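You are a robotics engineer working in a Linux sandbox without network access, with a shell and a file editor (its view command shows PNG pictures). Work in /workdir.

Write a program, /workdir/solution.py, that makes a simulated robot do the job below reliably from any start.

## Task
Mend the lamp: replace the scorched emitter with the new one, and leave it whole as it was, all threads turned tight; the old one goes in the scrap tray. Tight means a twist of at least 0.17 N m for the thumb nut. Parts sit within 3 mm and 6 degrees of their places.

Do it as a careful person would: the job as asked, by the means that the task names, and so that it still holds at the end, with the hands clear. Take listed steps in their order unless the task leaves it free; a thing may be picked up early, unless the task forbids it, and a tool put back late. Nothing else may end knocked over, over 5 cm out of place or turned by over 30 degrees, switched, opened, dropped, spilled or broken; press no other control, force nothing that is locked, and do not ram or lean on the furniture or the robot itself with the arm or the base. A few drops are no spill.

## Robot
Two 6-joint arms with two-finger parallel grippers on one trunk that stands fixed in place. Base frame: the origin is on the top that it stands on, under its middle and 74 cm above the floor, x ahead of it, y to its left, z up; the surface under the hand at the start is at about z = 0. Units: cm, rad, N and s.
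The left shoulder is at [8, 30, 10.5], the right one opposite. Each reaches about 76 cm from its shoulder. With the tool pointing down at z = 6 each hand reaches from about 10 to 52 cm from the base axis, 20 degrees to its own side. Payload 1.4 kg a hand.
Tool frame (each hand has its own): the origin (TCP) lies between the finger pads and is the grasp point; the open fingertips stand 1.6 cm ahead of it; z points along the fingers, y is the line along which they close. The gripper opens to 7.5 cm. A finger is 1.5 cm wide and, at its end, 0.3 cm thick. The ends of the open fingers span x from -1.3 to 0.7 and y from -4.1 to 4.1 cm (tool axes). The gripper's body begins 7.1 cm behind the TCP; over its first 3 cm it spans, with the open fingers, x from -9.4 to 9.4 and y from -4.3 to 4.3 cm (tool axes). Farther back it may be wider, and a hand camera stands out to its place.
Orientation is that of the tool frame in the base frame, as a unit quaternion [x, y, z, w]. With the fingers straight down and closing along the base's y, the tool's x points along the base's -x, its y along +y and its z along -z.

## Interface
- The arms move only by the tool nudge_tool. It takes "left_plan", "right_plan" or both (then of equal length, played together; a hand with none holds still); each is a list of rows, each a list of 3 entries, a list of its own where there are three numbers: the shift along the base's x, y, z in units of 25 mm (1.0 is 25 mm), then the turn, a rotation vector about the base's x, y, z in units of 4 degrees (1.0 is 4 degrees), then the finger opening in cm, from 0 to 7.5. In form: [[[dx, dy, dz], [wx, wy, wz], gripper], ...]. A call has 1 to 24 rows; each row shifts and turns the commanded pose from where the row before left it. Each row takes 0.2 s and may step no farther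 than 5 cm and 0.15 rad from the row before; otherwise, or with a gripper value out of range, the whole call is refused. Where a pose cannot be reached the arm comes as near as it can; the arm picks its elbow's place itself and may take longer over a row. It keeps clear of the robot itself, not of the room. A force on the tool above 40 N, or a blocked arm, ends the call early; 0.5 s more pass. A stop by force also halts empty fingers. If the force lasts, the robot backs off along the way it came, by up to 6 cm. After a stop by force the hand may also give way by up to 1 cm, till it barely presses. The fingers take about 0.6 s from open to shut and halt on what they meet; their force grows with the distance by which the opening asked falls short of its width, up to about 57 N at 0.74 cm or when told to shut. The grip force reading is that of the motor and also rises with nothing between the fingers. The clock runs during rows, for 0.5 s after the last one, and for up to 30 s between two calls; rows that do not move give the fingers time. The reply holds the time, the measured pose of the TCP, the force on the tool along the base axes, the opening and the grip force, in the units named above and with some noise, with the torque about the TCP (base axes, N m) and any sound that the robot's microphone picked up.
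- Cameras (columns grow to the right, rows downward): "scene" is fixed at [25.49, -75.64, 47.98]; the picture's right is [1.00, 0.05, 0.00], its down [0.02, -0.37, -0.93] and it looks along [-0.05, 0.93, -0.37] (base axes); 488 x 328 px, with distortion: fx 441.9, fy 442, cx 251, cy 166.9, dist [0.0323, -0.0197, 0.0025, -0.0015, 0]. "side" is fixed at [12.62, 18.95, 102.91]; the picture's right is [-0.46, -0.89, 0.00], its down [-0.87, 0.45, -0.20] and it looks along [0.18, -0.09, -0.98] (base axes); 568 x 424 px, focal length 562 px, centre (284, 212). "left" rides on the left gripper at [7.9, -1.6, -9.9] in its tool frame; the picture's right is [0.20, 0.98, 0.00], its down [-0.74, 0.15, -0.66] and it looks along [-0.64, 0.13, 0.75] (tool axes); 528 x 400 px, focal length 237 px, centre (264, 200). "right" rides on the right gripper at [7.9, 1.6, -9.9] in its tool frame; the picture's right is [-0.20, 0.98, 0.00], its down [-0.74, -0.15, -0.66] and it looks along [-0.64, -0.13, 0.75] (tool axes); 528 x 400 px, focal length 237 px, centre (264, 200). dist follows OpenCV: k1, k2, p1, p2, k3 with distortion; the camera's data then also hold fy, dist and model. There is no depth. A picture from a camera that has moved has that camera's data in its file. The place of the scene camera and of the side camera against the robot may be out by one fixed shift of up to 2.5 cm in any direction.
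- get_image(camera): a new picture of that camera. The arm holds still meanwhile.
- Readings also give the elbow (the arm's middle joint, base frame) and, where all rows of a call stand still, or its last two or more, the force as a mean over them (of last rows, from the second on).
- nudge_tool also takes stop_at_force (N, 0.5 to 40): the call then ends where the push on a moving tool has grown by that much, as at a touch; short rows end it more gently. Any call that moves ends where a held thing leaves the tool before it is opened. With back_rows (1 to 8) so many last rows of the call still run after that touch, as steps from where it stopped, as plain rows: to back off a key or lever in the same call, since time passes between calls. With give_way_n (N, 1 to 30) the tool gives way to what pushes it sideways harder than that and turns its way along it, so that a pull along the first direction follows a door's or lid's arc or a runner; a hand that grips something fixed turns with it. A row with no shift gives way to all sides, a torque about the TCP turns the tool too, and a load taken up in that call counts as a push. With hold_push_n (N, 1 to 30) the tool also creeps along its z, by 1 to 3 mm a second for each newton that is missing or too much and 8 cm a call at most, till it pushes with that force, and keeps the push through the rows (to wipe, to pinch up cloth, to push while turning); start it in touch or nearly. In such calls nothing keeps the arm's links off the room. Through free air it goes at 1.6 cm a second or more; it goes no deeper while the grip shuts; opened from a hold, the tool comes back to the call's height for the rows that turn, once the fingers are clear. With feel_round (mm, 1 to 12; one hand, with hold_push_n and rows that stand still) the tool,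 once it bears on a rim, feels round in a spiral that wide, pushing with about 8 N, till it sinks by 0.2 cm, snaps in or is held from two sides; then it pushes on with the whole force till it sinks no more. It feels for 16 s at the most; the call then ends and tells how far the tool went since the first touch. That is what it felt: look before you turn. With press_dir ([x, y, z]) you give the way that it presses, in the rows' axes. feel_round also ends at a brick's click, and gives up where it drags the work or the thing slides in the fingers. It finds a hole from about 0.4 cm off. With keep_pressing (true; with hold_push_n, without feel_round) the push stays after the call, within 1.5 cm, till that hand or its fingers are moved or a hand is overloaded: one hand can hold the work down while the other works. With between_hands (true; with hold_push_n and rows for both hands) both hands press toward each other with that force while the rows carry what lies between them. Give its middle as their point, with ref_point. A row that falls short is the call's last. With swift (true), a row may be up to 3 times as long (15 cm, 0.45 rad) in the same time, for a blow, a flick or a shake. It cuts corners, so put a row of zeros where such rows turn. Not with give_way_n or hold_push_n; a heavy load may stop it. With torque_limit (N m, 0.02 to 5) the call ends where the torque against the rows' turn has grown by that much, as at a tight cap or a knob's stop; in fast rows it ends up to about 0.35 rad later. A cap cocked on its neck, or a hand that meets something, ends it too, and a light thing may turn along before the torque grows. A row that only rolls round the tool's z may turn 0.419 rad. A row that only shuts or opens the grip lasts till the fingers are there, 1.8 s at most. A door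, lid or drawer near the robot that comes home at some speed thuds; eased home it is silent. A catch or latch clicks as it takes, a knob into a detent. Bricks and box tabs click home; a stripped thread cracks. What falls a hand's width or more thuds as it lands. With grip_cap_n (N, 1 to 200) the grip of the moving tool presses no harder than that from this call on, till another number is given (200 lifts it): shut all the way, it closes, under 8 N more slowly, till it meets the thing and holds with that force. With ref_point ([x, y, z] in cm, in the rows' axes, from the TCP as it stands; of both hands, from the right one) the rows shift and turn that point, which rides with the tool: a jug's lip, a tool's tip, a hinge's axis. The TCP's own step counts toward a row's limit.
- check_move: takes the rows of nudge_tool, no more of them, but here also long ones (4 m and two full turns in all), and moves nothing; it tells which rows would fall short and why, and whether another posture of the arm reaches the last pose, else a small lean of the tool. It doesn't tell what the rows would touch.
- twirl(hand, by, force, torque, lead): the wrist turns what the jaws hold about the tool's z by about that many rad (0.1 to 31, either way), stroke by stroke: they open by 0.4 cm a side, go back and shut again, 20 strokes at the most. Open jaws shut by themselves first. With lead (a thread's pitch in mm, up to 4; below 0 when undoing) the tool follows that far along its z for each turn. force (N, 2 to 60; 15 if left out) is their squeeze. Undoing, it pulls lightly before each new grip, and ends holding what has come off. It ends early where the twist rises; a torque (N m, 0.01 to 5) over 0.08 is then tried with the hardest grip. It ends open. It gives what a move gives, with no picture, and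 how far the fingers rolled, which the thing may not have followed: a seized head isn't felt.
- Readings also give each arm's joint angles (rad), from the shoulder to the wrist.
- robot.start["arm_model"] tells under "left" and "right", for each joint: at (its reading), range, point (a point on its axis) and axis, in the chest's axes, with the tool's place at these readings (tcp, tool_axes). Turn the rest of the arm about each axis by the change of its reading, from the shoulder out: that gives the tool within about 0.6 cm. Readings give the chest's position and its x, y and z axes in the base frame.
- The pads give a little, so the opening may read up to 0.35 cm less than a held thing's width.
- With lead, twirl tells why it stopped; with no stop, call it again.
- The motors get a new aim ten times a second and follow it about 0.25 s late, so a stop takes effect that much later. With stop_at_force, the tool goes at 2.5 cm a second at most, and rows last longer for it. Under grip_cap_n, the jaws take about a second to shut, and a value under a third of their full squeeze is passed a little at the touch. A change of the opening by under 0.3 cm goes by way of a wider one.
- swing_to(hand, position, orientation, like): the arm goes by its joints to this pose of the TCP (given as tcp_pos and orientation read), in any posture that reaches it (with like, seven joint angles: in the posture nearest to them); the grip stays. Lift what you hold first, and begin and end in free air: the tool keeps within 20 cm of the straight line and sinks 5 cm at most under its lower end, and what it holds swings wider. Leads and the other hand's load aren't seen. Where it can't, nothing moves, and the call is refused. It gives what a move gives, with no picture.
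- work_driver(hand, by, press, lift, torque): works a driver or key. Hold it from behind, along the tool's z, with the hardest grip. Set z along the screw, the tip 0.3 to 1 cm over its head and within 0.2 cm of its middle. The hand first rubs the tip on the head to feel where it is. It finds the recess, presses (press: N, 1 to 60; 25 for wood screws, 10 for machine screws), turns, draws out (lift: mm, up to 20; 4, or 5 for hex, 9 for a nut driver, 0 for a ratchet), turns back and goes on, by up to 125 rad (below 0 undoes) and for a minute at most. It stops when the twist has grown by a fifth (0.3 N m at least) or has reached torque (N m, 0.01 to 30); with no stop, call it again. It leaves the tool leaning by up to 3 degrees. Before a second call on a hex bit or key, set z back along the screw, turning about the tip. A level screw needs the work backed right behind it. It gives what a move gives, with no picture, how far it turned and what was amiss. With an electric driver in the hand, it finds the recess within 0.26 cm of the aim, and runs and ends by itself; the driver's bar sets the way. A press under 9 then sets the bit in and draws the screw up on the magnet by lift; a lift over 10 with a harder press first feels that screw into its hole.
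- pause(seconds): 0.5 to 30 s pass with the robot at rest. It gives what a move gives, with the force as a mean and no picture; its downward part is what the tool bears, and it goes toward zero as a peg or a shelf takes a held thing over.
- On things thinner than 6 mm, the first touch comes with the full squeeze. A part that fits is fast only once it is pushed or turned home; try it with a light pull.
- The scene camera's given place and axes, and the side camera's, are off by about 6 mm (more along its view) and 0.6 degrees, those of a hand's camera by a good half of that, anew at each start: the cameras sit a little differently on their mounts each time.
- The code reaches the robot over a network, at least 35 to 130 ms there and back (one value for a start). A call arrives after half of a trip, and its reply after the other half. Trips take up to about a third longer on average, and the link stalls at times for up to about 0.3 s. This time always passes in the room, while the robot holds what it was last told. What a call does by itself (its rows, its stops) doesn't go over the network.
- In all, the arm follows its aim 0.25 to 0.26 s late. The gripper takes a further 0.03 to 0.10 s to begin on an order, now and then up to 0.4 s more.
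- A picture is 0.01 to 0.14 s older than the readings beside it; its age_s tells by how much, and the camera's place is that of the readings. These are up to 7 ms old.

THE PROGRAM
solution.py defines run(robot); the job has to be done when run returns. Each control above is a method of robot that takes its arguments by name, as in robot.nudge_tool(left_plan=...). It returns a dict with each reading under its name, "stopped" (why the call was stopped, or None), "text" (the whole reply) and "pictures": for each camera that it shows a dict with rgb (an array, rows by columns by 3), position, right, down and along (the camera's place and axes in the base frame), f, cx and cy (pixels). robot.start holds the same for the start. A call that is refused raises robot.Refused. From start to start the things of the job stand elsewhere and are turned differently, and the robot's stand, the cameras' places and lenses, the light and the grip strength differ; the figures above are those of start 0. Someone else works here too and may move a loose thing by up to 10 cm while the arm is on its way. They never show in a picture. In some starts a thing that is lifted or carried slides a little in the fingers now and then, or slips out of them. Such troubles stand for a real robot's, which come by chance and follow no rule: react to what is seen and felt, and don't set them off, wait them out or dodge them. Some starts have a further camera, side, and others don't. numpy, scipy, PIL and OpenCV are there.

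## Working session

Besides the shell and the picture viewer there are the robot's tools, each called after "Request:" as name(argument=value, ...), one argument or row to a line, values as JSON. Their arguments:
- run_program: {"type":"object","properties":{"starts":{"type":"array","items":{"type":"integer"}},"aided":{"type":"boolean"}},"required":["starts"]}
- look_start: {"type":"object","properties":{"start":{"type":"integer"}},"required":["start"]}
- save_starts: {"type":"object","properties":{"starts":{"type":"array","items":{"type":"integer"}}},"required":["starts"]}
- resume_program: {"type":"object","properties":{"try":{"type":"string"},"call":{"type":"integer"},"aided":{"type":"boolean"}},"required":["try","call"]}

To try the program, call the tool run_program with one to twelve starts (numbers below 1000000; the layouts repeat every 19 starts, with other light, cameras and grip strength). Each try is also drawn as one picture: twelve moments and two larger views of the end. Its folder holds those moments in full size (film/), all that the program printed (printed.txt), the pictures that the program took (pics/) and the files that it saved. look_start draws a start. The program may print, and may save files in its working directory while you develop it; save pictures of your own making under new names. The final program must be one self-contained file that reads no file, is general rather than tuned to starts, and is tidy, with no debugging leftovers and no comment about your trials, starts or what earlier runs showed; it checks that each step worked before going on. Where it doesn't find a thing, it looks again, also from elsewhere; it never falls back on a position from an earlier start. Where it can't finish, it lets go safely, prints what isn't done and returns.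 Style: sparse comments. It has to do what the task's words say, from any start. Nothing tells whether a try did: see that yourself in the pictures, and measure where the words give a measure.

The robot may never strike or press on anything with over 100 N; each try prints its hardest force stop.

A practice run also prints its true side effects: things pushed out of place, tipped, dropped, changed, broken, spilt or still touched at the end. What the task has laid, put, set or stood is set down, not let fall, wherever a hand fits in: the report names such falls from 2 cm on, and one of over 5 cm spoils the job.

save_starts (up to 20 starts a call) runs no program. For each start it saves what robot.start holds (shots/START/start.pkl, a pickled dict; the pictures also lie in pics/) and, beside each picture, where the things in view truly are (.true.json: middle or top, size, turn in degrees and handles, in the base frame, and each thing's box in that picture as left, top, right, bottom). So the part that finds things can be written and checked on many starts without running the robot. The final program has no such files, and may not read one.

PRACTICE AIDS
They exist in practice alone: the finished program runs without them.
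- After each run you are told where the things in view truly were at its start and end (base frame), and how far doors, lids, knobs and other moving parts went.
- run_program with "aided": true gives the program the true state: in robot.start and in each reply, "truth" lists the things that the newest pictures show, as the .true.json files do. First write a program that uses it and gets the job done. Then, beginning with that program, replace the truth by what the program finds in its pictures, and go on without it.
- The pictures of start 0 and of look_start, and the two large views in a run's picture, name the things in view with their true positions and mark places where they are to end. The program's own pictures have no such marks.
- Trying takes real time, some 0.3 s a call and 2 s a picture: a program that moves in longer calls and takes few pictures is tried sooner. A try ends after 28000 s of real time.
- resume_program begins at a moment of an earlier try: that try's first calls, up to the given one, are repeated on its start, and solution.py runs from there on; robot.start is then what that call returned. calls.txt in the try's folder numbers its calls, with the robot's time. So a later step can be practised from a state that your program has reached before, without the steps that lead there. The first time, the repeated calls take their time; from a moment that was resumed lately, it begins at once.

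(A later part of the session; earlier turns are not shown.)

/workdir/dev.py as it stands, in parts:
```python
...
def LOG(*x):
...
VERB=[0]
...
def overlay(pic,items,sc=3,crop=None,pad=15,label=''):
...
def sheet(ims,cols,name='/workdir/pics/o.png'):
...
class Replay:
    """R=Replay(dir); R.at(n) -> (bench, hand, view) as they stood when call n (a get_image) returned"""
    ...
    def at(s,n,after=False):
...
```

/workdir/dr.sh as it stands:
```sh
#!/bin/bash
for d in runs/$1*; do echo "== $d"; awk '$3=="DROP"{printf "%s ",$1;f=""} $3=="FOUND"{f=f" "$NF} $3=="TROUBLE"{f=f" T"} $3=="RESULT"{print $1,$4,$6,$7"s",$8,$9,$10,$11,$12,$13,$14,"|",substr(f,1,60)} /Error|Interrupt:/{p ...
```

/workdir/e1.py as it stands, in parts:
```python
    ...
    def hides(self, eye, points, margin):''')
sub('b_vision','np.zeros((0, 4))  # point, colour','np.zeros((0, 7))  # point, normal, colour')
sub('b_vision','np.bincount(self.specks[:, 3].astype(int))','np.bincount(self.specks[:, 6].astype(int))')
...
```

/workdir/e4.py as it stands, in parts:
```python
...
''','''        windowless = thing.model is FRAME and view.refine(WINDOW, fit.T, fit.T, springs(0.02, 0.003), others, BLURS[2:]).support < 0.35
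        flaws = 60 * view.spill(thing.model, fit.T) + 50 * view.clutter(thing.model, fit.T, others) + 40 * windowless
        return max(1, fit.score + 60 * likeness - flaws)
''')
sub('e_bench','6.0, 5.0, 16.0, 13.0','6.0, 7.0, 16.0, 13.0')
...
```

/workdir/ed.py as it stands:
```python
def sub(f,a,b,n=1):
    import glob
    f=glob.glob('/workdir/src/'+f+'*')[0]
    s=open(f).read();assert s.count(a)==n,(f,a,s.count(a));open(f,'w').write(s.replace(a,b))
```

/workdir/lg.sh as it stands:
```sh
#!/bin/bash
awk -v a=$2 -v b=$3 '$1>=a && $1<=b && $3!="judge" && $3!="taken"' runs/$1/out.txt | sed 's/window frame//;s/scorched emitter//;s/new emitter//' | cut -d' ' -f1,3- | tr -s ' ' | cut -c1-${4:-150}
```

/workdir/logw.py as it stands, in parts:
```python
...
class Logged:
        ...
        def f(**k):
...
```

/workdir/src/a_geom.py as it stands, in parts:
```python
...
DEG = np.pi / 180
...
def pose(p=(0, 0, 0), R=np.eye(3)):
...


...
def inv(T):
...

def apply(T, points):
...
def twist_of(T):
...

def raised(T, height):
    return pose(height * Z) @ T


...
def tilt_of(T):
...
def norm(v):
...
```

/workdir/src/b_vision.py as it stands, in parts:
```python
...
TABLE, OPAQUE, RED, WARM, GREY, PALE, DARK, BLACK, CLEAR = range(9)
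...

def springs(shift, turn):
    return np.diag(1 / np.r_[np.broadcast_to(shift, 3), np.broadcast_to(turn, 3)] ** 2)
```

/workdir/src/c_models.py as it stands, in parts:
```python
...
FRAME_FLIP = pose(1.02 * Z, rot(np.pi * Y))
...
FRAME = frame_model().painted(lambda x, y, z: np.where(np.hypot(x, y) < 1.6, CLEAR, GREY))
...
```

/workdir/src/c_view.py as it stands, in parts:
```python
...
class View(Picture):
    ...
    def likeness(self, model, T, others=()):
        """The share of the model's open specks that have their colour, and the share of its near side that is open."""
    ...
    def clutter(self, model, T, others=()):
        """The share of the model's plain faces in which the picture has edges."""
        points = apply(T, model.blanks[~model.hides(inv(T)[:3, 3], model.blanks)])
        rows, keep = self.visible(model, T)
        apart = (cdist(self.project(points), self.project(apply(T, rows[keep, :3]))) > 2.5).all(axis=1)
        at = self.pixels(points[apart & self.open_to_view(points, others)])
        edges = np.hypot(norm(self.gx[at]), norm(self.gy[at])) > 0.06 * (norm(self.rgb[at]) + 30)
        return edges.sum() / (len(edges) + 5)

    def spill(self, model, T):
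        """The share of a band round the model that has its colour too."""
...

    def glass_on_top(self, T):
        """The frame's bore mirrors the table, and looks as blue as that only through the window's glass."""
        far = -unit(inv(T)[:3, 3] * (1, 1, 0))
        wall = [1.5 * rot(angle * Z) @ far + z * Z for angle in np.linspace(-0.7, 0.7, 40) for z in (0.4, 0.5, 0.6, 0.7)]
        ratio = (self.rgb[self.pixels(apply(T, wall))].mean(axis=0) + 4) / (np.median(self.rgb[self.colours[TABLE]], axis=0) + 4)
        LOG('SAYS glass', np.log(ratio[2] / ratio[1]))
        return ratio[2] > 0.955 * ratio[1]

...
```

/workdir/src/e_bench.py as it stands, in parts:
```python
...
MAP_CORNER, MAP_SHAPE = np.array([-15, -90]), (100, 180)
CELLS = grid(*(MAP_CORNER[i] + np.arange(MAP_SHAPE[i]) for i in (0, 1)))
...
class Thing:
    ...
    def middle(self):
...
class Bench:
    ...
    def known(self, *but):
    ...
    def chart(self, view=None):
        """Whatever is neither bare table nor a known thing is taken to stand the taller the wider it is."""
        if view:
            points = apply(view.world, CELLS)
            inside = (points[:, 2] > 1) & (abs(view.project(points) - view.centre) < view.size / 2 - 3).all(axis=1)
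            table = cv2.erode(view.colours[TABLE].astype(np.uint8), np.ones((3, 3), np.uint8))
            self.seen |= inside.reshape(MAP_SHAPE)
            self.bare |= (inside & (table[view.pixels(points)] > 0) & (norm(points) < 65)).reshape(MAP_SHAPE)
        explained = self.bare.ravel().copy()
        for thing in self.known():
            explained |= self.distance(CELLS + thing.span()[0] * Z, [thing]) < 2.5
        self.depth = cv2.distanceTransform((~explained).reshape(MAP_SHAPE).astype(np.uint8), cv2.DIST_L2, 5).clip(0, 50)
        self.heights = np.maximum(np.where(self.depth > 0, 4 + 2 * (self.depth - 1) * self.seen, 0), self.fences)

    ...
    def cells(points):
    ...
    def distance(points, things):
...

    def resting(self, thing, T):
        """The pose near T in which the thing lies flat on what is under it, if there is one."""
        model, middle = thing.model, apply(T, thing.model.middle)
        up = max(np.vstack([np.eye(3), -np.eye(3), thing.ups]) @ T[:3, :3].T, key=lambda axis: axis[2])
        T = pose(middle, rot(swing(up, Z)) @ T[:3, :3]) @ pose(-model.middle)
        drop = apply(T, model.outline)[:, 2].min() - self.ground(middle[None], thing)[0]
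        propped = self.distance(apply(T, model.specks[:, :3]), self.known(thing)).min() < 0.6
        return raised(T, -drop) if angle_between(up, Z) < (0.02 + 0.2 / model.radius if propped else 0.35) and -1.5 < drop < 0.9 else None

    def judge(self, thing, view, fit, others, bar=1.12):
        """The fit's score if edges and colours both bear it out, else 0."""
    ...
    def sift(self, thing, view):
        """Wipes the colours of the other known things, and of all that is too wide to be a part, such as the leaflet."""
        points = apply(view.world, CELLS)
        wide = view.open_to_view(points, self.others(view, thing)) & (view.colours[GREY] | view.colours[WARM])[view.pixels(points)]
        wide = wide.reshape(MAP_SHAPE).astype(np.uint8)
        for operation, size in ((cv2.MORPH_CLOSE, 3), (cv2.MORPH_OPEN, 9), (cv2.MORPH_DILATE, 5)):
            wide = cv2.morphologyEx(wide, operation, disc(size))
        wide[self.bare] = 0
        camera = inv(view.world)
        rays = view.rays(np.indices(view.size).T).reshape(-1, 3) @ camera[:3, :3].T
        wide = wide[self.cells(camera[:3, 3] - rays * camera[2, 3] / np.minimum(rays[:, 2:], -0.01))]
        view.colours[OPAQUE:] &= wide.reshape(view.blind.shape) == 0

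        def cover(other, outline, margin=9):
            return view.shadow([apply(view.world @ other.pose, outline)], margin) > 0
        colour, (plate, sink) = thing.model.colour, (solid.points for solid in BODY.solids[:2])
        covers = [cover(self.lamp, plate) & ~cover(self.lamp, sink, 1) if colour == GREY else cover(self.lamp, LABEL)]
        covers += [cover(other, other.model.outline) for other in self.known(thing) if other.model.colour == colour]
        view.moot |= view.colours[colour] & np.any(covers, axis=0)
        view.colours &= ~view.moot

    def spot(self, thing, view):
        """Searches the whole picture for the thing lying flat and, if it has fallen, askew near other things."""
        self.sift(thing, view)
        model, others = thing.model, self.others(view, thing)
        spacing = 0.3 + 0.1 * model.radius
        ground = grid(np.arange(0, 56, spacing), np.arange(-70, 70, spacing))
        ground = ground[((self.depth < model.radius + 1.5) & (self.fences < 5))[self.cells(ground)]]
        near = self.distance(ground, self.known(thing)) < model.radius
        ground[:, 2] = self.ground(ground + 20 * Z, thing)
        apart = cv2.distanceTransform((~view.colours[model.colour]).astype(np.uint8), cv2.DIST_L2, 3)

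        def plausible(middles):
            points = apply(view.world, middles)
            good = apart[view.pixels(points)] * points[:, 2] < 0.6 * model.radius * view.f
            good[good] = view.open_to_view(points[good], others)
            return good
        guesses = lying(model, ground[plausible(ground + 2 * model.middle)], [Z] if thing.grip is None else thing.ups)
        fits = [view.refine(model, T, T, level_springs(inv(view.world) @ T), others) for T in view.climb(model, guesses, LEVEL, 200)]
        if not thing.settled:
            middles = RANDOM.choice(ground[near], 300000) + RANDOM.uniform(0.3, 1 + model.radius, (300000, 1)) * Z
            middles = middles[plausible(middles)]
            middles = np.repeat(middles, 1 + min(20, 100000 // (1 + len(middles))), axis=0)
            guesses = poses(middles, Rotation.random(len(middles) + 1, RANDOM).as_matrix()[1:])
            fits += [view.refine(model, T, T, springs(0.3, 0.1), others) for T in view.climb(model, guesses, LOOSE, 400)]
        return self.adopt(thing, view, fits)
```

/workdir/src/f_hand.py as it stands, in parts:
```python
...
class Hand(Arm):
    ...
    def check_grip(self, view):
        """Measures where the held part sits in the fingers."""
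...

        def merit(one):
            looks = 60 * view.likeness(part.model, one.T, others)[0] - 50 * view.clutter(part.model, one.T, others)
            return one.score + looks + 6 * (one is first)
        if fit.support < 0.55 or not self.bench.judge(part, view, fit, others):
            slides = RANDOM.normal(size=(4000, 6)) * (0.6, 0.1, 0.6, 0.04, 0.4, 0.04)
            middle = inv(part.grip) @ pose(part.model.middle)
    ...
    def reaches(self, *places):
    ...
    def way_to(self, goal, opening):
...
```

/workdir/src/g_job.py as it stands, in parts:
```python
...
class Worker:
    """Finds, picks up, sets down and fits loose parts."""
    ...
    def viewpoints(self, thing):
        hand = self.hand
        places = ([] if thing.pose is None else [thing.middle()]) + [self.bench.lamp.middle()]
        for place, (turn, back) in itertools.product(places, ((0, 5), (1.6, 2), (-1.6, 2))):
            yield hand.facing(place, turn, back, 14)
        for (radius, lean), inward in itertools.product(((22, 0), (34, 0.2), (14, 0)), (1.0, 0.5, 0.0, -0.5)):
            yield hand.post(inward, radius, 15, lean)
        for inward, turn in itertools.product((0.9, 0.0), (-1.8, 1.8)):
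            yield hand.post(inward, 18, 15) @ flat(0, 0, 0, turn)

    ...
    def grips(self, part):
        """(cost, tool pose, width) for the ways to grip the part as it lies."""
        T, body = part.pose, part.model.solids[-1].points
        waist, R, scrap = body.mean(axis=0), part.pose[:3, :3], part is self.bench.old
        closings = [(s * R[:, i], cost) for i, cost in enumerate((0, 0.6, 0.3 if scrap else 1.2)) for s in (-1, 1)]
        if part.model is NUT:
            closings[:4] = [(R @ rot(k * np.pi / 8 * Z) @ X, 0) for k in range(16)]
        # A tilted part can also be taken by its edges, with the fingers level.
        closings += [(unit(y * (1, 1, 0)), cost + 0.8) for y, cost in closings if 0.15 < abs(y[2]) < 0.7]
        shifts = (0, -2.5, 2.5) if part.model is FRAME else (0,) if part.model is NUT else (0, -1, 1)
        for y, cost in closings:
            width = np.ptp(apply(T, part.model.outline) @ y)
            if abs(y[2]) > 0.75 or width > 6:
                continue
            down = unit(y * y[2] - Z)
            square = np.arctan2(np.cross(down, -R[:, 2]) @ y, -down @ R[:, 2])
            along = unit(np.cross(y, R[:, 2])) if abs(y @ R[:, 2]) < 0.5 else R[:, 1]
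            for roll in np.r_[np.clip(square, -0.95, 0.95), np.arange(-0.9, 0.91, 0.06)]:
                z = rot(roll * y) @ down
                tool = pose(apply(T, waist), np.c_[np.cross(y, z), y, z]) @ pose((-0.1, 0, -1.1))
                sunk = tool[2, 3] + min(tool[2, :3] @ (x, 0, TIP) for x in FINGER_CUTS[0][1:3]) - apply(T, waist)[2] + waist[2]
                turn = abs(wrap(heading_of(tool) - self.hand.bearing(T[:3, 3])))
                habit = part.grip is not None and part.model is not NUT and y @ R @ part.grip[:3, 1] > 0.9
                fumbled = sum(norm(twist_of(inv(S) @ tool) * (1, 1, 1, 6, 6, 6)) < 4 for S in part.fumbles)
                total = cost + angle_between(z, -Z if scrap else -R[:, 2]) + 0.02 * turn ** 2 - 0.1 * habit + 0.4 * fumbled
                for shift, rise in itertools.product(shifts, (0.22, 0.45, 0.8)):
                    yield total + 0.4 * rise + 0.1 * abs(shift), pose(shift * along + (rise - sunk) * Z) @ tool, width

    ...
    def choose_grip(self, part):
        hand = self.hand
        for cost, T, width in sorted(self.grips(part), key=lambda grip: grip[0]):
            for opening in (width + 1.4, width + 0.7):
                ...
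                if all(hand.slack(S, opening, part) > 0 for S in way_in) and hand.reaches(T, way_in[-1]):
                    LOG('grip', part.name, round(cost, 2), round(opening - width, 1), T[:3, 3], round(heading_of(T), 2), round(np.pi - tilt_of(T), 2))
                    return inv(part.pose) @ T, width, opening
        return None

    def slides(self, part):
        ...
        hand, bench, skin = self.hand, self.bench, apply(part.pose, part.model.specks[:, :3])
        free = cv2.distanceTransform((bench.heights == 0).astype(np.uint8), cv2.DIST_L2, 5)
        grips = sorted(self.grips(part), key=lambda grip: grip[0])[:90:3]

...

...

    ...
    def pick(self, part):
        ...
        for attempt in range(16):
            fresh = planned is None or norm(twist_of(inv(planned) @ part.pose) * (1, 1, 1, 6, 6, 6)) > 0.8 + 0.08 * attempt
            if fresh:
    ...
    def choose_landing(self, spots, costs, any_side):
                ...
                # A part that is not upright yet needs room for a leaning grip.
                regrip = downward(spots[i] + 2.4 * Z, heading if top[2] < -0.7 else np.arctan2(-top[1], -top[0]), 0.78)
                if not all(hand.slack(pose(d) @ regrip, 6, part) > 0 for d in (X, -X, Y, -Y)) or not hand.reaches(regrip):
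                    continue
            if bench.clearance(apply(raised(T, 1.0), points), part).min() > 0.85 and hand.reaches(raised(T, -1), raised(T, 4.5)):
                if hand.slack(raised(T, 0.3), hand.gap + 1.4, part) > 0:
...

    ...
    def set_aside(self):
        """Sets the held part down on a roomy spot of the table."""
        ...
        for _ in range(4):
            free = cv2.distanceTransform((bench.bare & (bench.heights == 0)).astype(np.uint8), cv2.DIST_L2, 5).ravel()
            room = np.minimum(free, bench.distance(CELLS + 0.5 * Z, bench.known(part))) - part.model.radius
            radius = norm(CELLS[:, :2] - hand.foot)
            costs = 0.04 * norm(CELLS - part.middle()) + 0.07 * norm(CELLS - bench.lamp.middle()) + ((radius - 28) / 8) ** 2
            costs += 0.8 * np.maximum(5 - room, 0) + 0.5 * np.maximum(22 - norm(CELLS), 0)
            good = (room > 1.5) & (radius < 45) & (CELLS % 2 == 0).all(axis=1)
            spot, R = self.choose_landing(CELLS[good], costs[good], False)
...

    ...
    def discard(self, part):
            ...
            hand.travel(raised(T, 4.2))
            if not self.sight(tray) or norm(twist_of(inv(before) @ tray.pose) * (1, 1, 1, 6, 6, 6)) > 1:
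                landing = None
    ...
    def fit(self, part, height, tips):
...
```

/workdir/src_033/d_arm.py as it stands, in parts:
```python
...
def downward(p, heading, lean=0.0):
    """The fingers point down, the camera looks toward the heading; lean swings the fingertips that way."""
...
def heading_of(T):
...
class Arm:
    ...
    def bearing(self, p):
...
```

```bash
cd /workdir; cp -r src src_035; ./dr.sh 035 | grep -v -E 'ok (emitter|nut|frame) [0-9]{2}s' ; grep -h -E 'reared|BUG' runs/035*/out.txt; grep TROUBLE runs/035*/out.txt | cut -d' ' -f4-12 | sort | uniq -c | sort -rn
```

```text
== runs/035_start310
150 224 ok frame 126s | 0 0
318 392 ok emitter 174s | 180 90
409 472 ok frame 104s | 0
== runs/035_start312
249 FAIL emitter 15s stopped in row 1 (left hand): the | 60 0
306 KeyboardInterrupt: too long
== runs/035_start313
179 253 ok frame 131s | 20
357 429 ok emitter 171s | 180 90
449 508 ok frame 108s | 12
== runs/035_start314
238 325 ok frame 135s | 0
507 579 ok frame 132s | 0 0
583 703 ok frame 192s | 0 T T 0 0
707 820 ok frame 186s | 0 T 0
KeyboardInterrupt: too long
== runs/035_start316
176 459 FAIL frame 416s the window frame could not be gripped | 8 T T T 0 T
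844 FAIL frame 329s the window frame could not be gripped | 90 T T T
902 KeyboardInterrupt: too long
== runs/035_start318
150 KeyboardInterrupt: too long
== runs/035_start319
284 390 ok emitter 199s | 180 180 90
456 553 ok frame 204s | 0 0 0
604 625 FAIL nut 87s the thumb nut could not be gripped | 0 0 T 0 T 0 T 0 T
== runs/035_start320
383 472 ok frame 157s | 0 T T 0 0
== runs/035_start321
158 372 ok frame 339s | 0 T T
376 384 FAIL frame 47s there is no clear way | 53 T T T T
455 512 ok emitter 145s | 149 90
732 KeyboardInterrupt: too long
== runs/035_start322
151 197 ok frame 114s | 25 T 0
201 274 ok frame 130s | 30
340 425 ok emitter 219s | 180 90
444 KeyboardInterrupt: too long
164 412 SAYS reared 0.94 0.98
459 1054 SAYS reared 1.1 0.98
     10 the window frame could not be gripped squarely
      9 the window frame slipped out
      4 there is no clear way
      4 the thumb nut could not be gripped
      2 the window frame was not found
      2 stopped in row 1 (right hand): the held thing
      1 there is no room for the window frame
      1 the thumb nut slipped out
      1 stopped in row 2 (right hand): the held thing
      1 stopped in row 2 (left hand): the held thing
```

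```bash
cd /workdir && ./lg.sh 035_start316 178 270 90 | grep -v -E ' at |closed|down'; echo; ./lg.sh 035_start316 590 640 90 | grep -v -E ' at |down'; echo;  ./lg.sh 035_start321 376 384 120;  echo; ./lg.sh 035_start319 604 615 120; echo; ./lg.sh 035_start322 444 746 100 | grep -v -E ' at |closed|down|confirm|held' | head -70
```

```text
179 confirm True [20.46 -7.17 1.34] 172 2 [(0.72, 134), (0.74, 142)]
181 confirm True [20.46 -7.17 1.33] 8 3 [(0.71, 133), (0.74, 143), (0.76, 135)]
181 FOUND [20.44 -7.24 0.83] -6 8
181 grip 0.08 0.7 [20.5 -7.01 2.67] 1.47 0.06
188 held [0. 0.1 0.16] 4.9
188 aside [ 22. -22. 0.]
190 SAYS glass -0.071352035
194 grip 2.61 1.4 [ 21.74 -22.59 1.89] 1.36 0.54
202 held [-0. 0.42 0.51] 149.0
202 aside [ 24. -20. 0.]
208 grip 2.43 1.4 [ 23.47 -20.81 1.81] 1.4 0.72
215 held [-0. 0.34 0.4 ] 139.2
215 aside [ 24. -20. 0.]
221 grip 2.43 1.4 [ 23.62 -20.66 1.81] 1.41 0.72
228 held [0.02 0.56 0.4 ] 138.7
228 aside [ 24. -20. 0.]
234 grip 2.43 1.4 [ 23.54 -20.62 1.81] 1.4 0.72
241 held [0. 0.5 0.48] 138.9
241 aside [ 24. -20. 0.]
247 grip 2.43 1.4 [ 23.56 -20.73 1.81] 1.41 0.72
254 held [0.02 0.48 0.36] 138.8
254 aside [ 24. -20. 0.]
260 TROUBLE the could not be gripped squarely
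261 grip 2.43 1.4 [ 23.73 -20.64 1.81] 1.41 0.72
268 held [0.01 0.53 0.36] 138.9
268 aside [ 24. -20. 0.]

590 closed 3.56 3.6000000000000156
592 held [-0.01 0.11 0.24] 1.2
592 RESULT ok 45
592 aside [ 26. -48. 0.]
598 grip 2.43 1.4 [ 23.63 -20.82 1.81] 1.4 0.72
605 closed 4.28 4.380000000000006
607 held [-0.01 -0.4 0.47] 138.6
607 aside [ 24. -20. 0.]
613 grip 2.43 1.4 [ 23.71 -20.82 1.81] 1.41 0.72
618 closed 4.28 4.379999999999978
620 held [-0.02 -0.54 0.45] 138.7
620 aside [ 24. -20. 0.]
626 grip 2.43 1.4 [ 23.65 -20.8 1.81] 1.41 0.72
631 closed 4.28 4.37999999999996
633 held [-0.01 -0.54 0.41] 138.6
633 aside [ 24. -20. 0.]
639 grip 2.43 1.4 [ 23.78 -20.8 1.81] 1.41 0.72

376 DROP [35.4 22.64 10.09]
379 confirm False [38.04 24.53 5.77] 54 2 [(0.51, 56)]
381 confirm True [35.14 24.19 6.39] 127 3 [(0.59, 81), (0.71, 110), (0.69, 109)]
381 FOUND [35.14 23.78 6.08] 32 53
381 grip 0.7 0.7 [36.76 24.14 8.8 ] 2.14 1.04
381 TROUBLE there is no clear way
382 grip 1.1 0.7 [36.76 24.14 8.8 ] 2.14 1.04
382 TROUBLE there is no clear way
383 grip 1.5 0.7 [36.76 24.14 8.8 ] 2.14 1.04
383 TROUBLE there is no clear way
384 grip 1.9 0.7 [36.76 24.14 8.8 ] 2.14 1.04
384 TROUBLE there is no clear way
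384 RESULT FAIL 47 there is no clear way

604 DROP thumb nut [34.22 -8.34 11.05]
607 confirm True [ 39.05 -10.89 0.71] 0 2 [(0.76, 72), (0.6, 71)]
607 FOUND thumb nut [ 39.05 -10.89 -0.03] 52 0
607 shove thumb nut [ 39.05 -10.89 0.71] [ 39.01 -13.6 1.95] -1.48 0.0 [0.06 3.9 0. ]
613 confirm True [38.9 -8.28 0.71] 0 2 [(0.57, 61), (0.64, 70)]
613 FOUND thumb nut [38.9 -8.28 -0.03] 52 0
613 TROUBLE the thumb nut could not be gripped

444 DROP [28.4 -5.92 10.58]
449 FOUND [17.7 -5.6 1.08] 87 24
449 grip 1.23 1.4 [17.82 -5.4 2.86] -0.06 0.0
459 SAYS reared 1.1 0.98
461 aside [ 28. -44. 0.]
472 FOUND [ 27.5 -43.93 -0.02] 59 0
472 grip 0.09 1.4 [ 27.59 -43.98 1.8 ] -0.54 0.0
479 aside [ 32. -40. 0.]
481 SAYS glass -0.06130425
485 grip 2.29 1.4 [ 31.2 -39.41 1.73] -0.66 0.84
496 aside [ 30. -40. 0.]
498 aside [ 26. -50. 0.]
500 aside [ 16. -56. 0.]
502 aside [ 6. -60. 0.]
504 TROUBLE there is no room for the 
506 aside [ 42. -46. 0.]
508 aside [ 28. -60. 0.]
510 aside [ -2. -66. 0.]
512 aside [18. 10. 0.]
522 FOUND [18.71 8.97 -0.02] 69 0
522 grip 0.14 1.4 [18.8 8.93 1.8 ] -0.37 0.0
529 aside [18. 10. 0.]
531 SAYS glass -0.06653197
535 grip 2.62 1.4 [18.64 9.62 1.84] 2.93 0.66
550 aside [18. 10. 0.]
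556 grip 2.39 1.4 [18.6 9.31 1.77] 2.78 0.78
563 aside [18. 10. 0.]
569 grip 2.39 1.4 [18.66 9.39 1.77] 2.77 0.78
577 aside [18. 10. 0.]
583 grip 2.39 1.4 [18.83 9.59 1.77] 2.77 0.78
590 aside [18. 10. 0.]
596 TROUBLE the could not be gripped squarely
597 grip 2.39 1.4 [18.55 9.69 1.77] 2.77 0.78
610 aside [18. 10. 0.]
616 grip 2.39 1.4 [18.85 9.54 1.77] 2.77 0.78
627 aside [18. 10. 0.]
633 grip 2.39 1.4 [18.59 9.6 1.77] 2.77 0.78
642 aside [18. 10. 0.]
648 grip 2.39 1.4 [18.95 9.46 1.77] 2.77 0.78
655 aside [18. 10. 0.]
661 grip 2.39 1.4 [18.75 9.39 1.77] 2.76 0.78
668 aside [18. 10. 0.]
674 grip 2.39 1.4 [18.74 9.49 1.77] 2.76 0.78
687 aside [18. 10. 0.]
693 TROUBLE the could not be gripped squarely
694 grip 2.39 1.4 [18.79 9.43 1.77] 2.77 0.78
701 aside [18. 10. 0.]
707 grip 2.39 1.4 [18.65 9.36 1.77] 2.78 0.78
714 aside [18. 10. 0.]
720 grip 2.39 1.4 [18.75 9.37 1.77] 2.77 0.78
731 aside [18. 10. 0.]
737 grip 2.39 1.4 [18.75 9.33 1.77] 2.76 0.78
```

```bash
cd /workdir && cat show.py; python - <<'E'
from dev import *
for r,a in(('312',306),('318',150),('322',497)):
    R=Replay('035_start'+r);print([n for n in R.shots if n>a][:8])
E
grep -E '^(49[6-9]|50[0-9]|51[0-4]) .*taken' runs/035_start322/out.txt
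```

```text
from dev import *
import sys
# show.py scale cols run:call[,call..] ...
ims=[]
for a in sys.argv[3:]:
    run,calls=a.split(':');R=Replay(run)
    for n in map(int,calls.split(',')):
        n=min(R.shots,key=lambda s:abs(s-n));b,h,v=R.at(n,True)
        ims.append(overlay(v,[(t.model,v.world@t.pose,b.others(v,t)) for t in b.things if t.pose is not None],float(sys.argv[1]),label=f'{run} {n}'))
sheet(ims,int(sys.argv[2]))
[307, 309, 311, 313, 315, 318, 320, 322]
[151, 153, 156, 158, 160, 162, 165, 168]
[498, 500, 502, 504, 506, 508, 510, 512]
498 1128 taken 20 121
500 1132 taken 24 121
502 1136 taken 21 121
504 1139 taken 22 121
508 1148 taken 22 121
510 1153 taken 27 121
512 1158 taken 21 121
```

```bash
cd /workdir && python show.py 0.9 3 035_start312:307,309,311 035_start318:151,153 035_start322:498
```

```text
(no output)
```

View /workdir/pics/o.png

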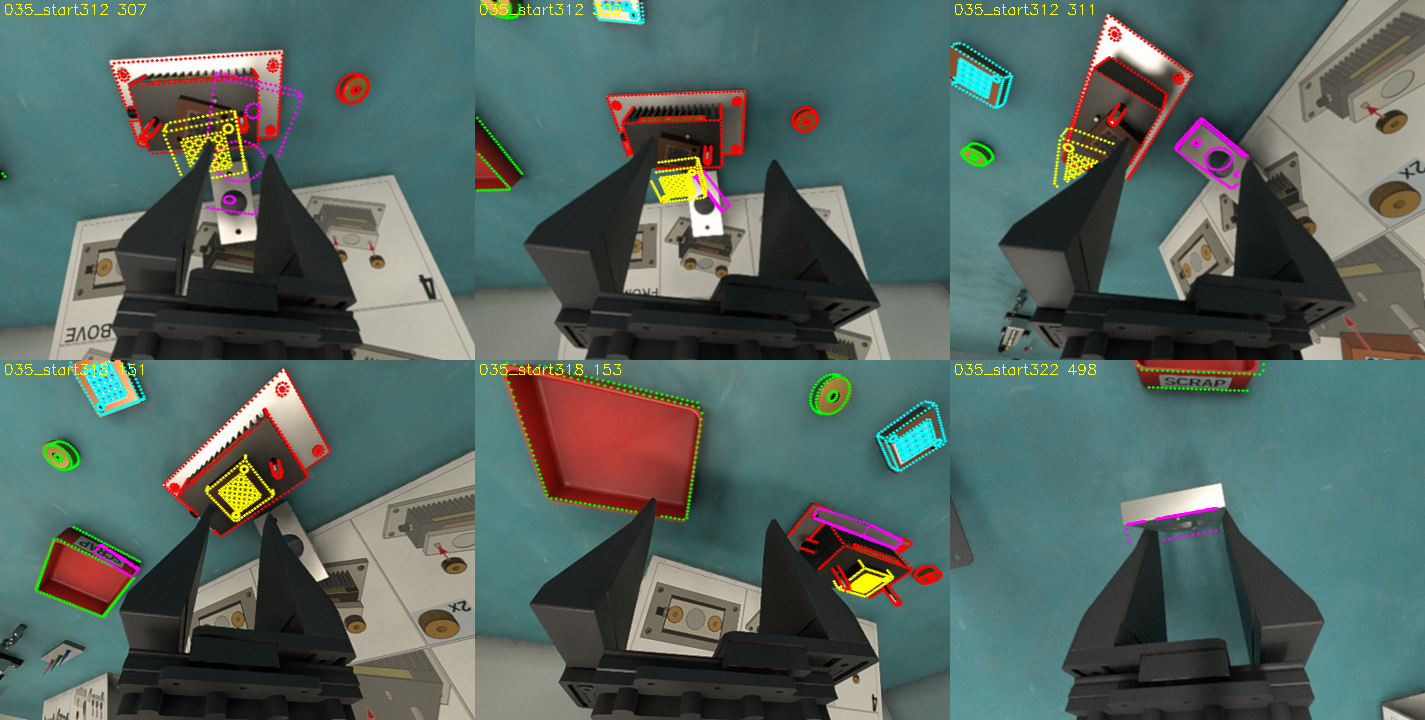

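```bash
cd /workdir && cat > e5.py <<'E'
from ed import sub
sub('e_bench','''        view.colours[OPAQUE:] &= wide.reshape(view.blind.shape) == 0
''','')
sub('e_bench','''        view.moot |= view.colours[colour] & np.any(covers, axis=0)
''','''        view.moot |= view.colours[colour] & np.any(covers + [wide.reshape(view.blind.shape)], axis=0)
''')
sub('e_bench','''        near = self.distance(ground, self.known(thing)) < model.radius
''','''        near = self.by_prop(ground, thing, model.radius)
''')
sub('e_bench','''        propped = self.distance(apply(T, model.specks[:, :3]), self.known(thing)).min() < 0.6
''','''        propped = self.by_prop(apply(T, model.specks[:, :3]), thing, 0.6).any()
''')
sub('e_bench','''    def resting(self, thing, T):''','''    def by_prop(self, points, thing, reach):
        """Which points are within reach of something that the thing may lean on."""
        return np.minimum(self.distance(points, self.known(thing)), remoteness(self.fences > 0)[self.cells(points)]) < reach

    def resting(self, thing, T):''')
sub('b_vision','''def springs(shift''','''def remoteness(mask):
    """Each cell's distance from the nearest one that is set."""
    return cv2.distanceTransform((~mask).astype(np.uint8), cv2.DIST_L2, 5)


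def springs(shift''')
sub('e_bench','cv2.distanceTransform((~explained).reshape(MAP_SHAPE).astype(np.uint8), cv2.DIST_L2, 5)','remoteness(explained.reshape(MAP_SHAPE))')
sub('e_bench','cv2.distanceTransform((~view.colours[model.colour]).astype(np.uint8), cv2.DIST_L2, 3)','remoteness(view.colours[model.colour])')
sub('g_job','cv2.distanceTransform((bench.heights == 0).astype(np.uint8), cv2.DIST_L2, 5)','remoteness(bench.heights > 0)')
sub('g_job','cv2.distanceTransform((bench.bare & (bench.heights == 0)).astype(np.uint8), cv2.DIST_L2, 5)','remoteness(~bench.bare | (bench.heights > 0))')
sub('f_hand','''        def merit(one):
            looks = 60 * view.likeness(part.model, one.T, others)[0] - 50 * view.clutter(part.model, one.T, others)
            return one.score + looks + 6 * (one is first)
        if fit.support < 0.55 or not self.bench.judge(part, view, fit, others):
''','''        def merit(one):
            return view.merit(part.model, one, others) + 6 * (one is first)
        if fit.support < 0.55 or view.likeness(part.model, fit.T, others)[0] < 0.65:
''')
sub('e_bench','''        flaws = 60 * view.spill(thing.model, fit.T) + 50 * view.clutter(thing.model, fit.T, others) + 40 * windowless
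        return max(1, fit.score + 60 * likeness - flaws)
''','''        return max(1, view.merit(thing.model, fit, others) - 40 * windowless)
''')
sub('c_view','''    def glass_on_top(''','''    def merit(self, model, fit, others):
        looks = self.likeness(model, fit.T, others)[0] - self.spill(model, fit.T)
        return fit.score + 60 * looks - 50 * self.clutter(model, fit.T, others)

    def glass_on_top(''')
sub('g_job','''                regrip = downward(spots[i] + 2.4 * Z, heading if top[2] < -0.7 else np.arctan2(-top[1], -top[0]), 0.78)
''','''                way, lean = (heading, 0.84) if top[2] < -0.7 else (np.arctan2(-top[1], -top[0]), 0.6 if part.model is FRAME else 0.78)
                regrip = downward(spots[i] + 2.4 * Z, way, lean)
''')
sub('g_job','''hand.reaches(raised(T, -1), raised(T, 4.5))''','''hand.reaches(raised(T, -1), raised(T, 4.5 if any_side else 3))''')
sub('g_job','''            radius = norm(CELLS[:, :2] - hand.foot)
            costs = 0.04 * norm(CELLS - part.middle()) + 0.07 * norm(CELLS - bench.lamp.middle()) + ((radius - 28) / 8) ** 2
            costs += 0.8 * np.maximum(5 - room, 0) + 0.5 * np.maximum(22 - norm(CELLS), 0)
            good = (room > 1.5) & (radius < 45) & ''','''            radius, from_lamp = norm(CELLS[:, :2] - hand.foot), norm(CELLS - bench.lamp.middle())
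            costs = 0.04 * norm(CELLS - part.middle()) + 0.07 * from_lamp + ((radius - 28) / 8) ** 2
            costs += 0.8 * np.maximum(5 - room, 0) + 0.5 * np.maximum(22 - norm(CELLS), 0) + 0.2 * np.maximum(from_lamp - 36, 0)
            good = (room > 1.5) & (radius < 45) & (from_lamp < 45) & ''')
sub('g_job','''        hand = self.hand
        for cost, T, width in sorted(self.grips(part), key=lambda grip: grip[0]):
            for opening in (width + 1.4, width + 0.7):
''','''        hand, barred = self.hand, []
        for cost, T, width in sorted(self.grips(part), key=lambda grip: grip[0]):
            if any(apart(S, T) < 2 for S in barred):
                continue
            for opening in (width + 1.4, width + 0.7):
''')
sub('g_job','''                    LOG('grip', part.name, round(cost, 2), round(opening - width, 1), T[:3, 3], round(heading_of(T), 2), round(np.pi - tilt_of(T), 2))
                    return inv(part.pose) @ T, width, opening
''','''                    if hand.way_to(hover, opening):
                        LOG('grip', part.name, round(cost, 2), round(opening - width, 1), T[:3, 3], round(heading_of(T), 2), round(np.pi - tilt_of(T), 2))
                        return inv(part.pose) @ T, width, opening
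                    barred.append(T)
''')
sub('a_geom','''def raised(T''','''def apart(A, B):
    """How far two poses differ, a turn counting at 6 cm from its axis."""
    return norm(twist_of(inv(A) @ B) * (1, 1, 1, 6, 6, 6))


def raised(T''')
sub('g_job','norm(twist_of(inv(S) @ tool) * (1, 1, 1, 6, 6, 6))','apart(S, tool)')
sub('g_job','norm(twist_of(inv(planned) @ part.pose) * (1, 1, 1, 6, 6, 6))','apart(planned, part.pose)')
sub('g_job','norm(twist_of(inv(before) @ tray.pose) * (1, 1, 1, 6, 6, 6))','apart(before, tray.pose)')
sub('e_bench','''        apart = remoteness(''','''        colourless = remoteness(''')
sub('e_bench','''good = apart[view''','''good = colourless[view''')
sub('c_view','''        apart = (cdist''','''        amid = (cdist''')
sub('c_view','''points[apart & ''','''points[amid & ''')
E
python e5.py; cat > y69.py <<'E'
from dev import *
np.set_printoptions(precision=2,suppress=True,legacy='1.25',linewidth=170)
import time
ims=[]
for run,ns in(('312',(307,309,311,313,315)),('318',(151,153,156,158,160))):
    R=Replay('035_start'+run)
    for n in ns:
        b,h,v=R.at(n);t=b.frame;t.lost=True;f=b.spot(t,v)
        print(run,n,f and (t.middle(),round(tilt_of(t.pose)/DEG),round(f.support,2),round(f.score)),[(x['centre'],x['tilt']) for x in R.L[n][2]['truth'] if x['name']=='window frame'])
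        if f and f.score>80:
            if t.pose[2,2]<0: t.pose=t.pose@FRAME_FLIP
            VERB[0]=1;t0=time.process_time();print(Worker(h).choose_grip(t) is not None,time.process_time()-t0);VERB[0]=0
R=Replay('035_start322')
for n in (496,498):
    b,h,v=R.at(n);g=h.held.grip;h.check_grip(v);print(twist_of(g@inv(h.held.grip)))
    ims.append(overlay(v,[(FRAME,h.mount@inv(g)),(FRAME,h.mount@inv(h.held.grip))],2,(200,150)))
R=Replay('035_start321');b,h,v=R.at(381,True);VERB[0]=1;t0=time.process_time();print(Worker(h).choose_grip(b.frame) is not None,time.process_time()-t0)
ims.append(overlay(v,[(FRAME,v.world@b.frame.pose)],1,(400,300)))
sheet(ims,3)
class Stop(Exception): pass
for run,n in(('035_start316',188),('035_start316',202),('035_start316',215),('035_start322',563)):
    R=Replay(run);b,h,v=R.at(n,1);w=Worker(h);part=h.held
    def tr(T,*a): print(run,n,T[:3,3],round(heading_of(T)-h.bearing(T[:3,3]),2),'tool',round(180-tilt_of(T)/DEG),'part',round(tilt_of(T@inv(part.grip))/DEG),h.way_to(T,0) is not None,round(time.process_time()-t0,1));raise Stop
    h.travel=tr;t0=time.process_time()
    try: w.set_aside()
    except Stop: pass
E
python y69.py
```

```text
312 307 (array([51.  ,  0.9 ,  4.91]), 110, 0.73, 47) [([44.8, 21.8, 3.0], 146)]
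312 309 (array([45.16, 21.71,  2.96]), 144, 0.8, 116) [([44.8, 21.8, 3.0], 146)]
grip window frame 0.09 1.4 [44.6  21.7   4.33] 0.07 0.62
True 0.04140160899999934
312 311 (array([45.72, 21.11,  0.49]), 0, 0.35, 60) [([44.8, 21.8, 3.0], 146)]
312 313 (array([42.83, 21.45,  2.71]), 101, 0.34, 1) [([44.8, 21.8, 3.0], 146)]
312 315 (array([11.18, 23.7 ,  1.91]), 44, 0.81, 45) [([44.8, 21.8, 3.0], 146)]
318 151 (array([30.75,  1.32,  4.07]), 36, 0.54, 61) [([43.5, 18.8, 3.0], 146)]
318 153 (array([30.03, 17.9 ,  3.22]), 67, 0.7, 49) [([43.5, 18.8, 3.0], 146)]
318 156 (array([ 39.03, -38.59,   1.95]), 89, 0.71, 47) [([43.5, 18.8, 3.0], 146)]
318 158 (array([44.11, 18.23,  2.8 ]), 37, 0.82, 105) [([43.5, 18.8, 3.0], 146)]
grip window frame 0.19 1.4 [43.64 18.3   4.2 ] -0.09 0.54
True 0.09629729099999906
318 160 (array([44.95, -1.38,  5.82]), 103, 0.72, 43) [([43.5, 18.8, 3.0], 146)]
[-0.45 -2.38  0.26 -0.16  0.   -0.06]
[-0.35  0.56  0.19  0.16 -0.01 -0.11]
grip window frame 3.11 1.4 [36.16 22.71  8.66] 0.0 1.05
True 8.74591635600001
aside window frame [ 22. -22.   0.]
035_start316 188 [ 21.99 -22.04   4.73] 0.9 tool 5 part 0 True 0.9
aside window frame [ 24. -20.   0.]
035_start316 202 [ 23.63 -19.84   4.86] -0.92 tool 31 part 180 True 1.1
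aside window frame [ 22. -22.   0.]
035_start316 215 [ 21.49 -20.77   8.3 ] 1.43 tool 49 part 90 True 1.1
aside window frame [18. 10.  0.]
035_start322 563 [18.64  9.74  4.67] 1.52 tool 44 part 180 True 3.2
```

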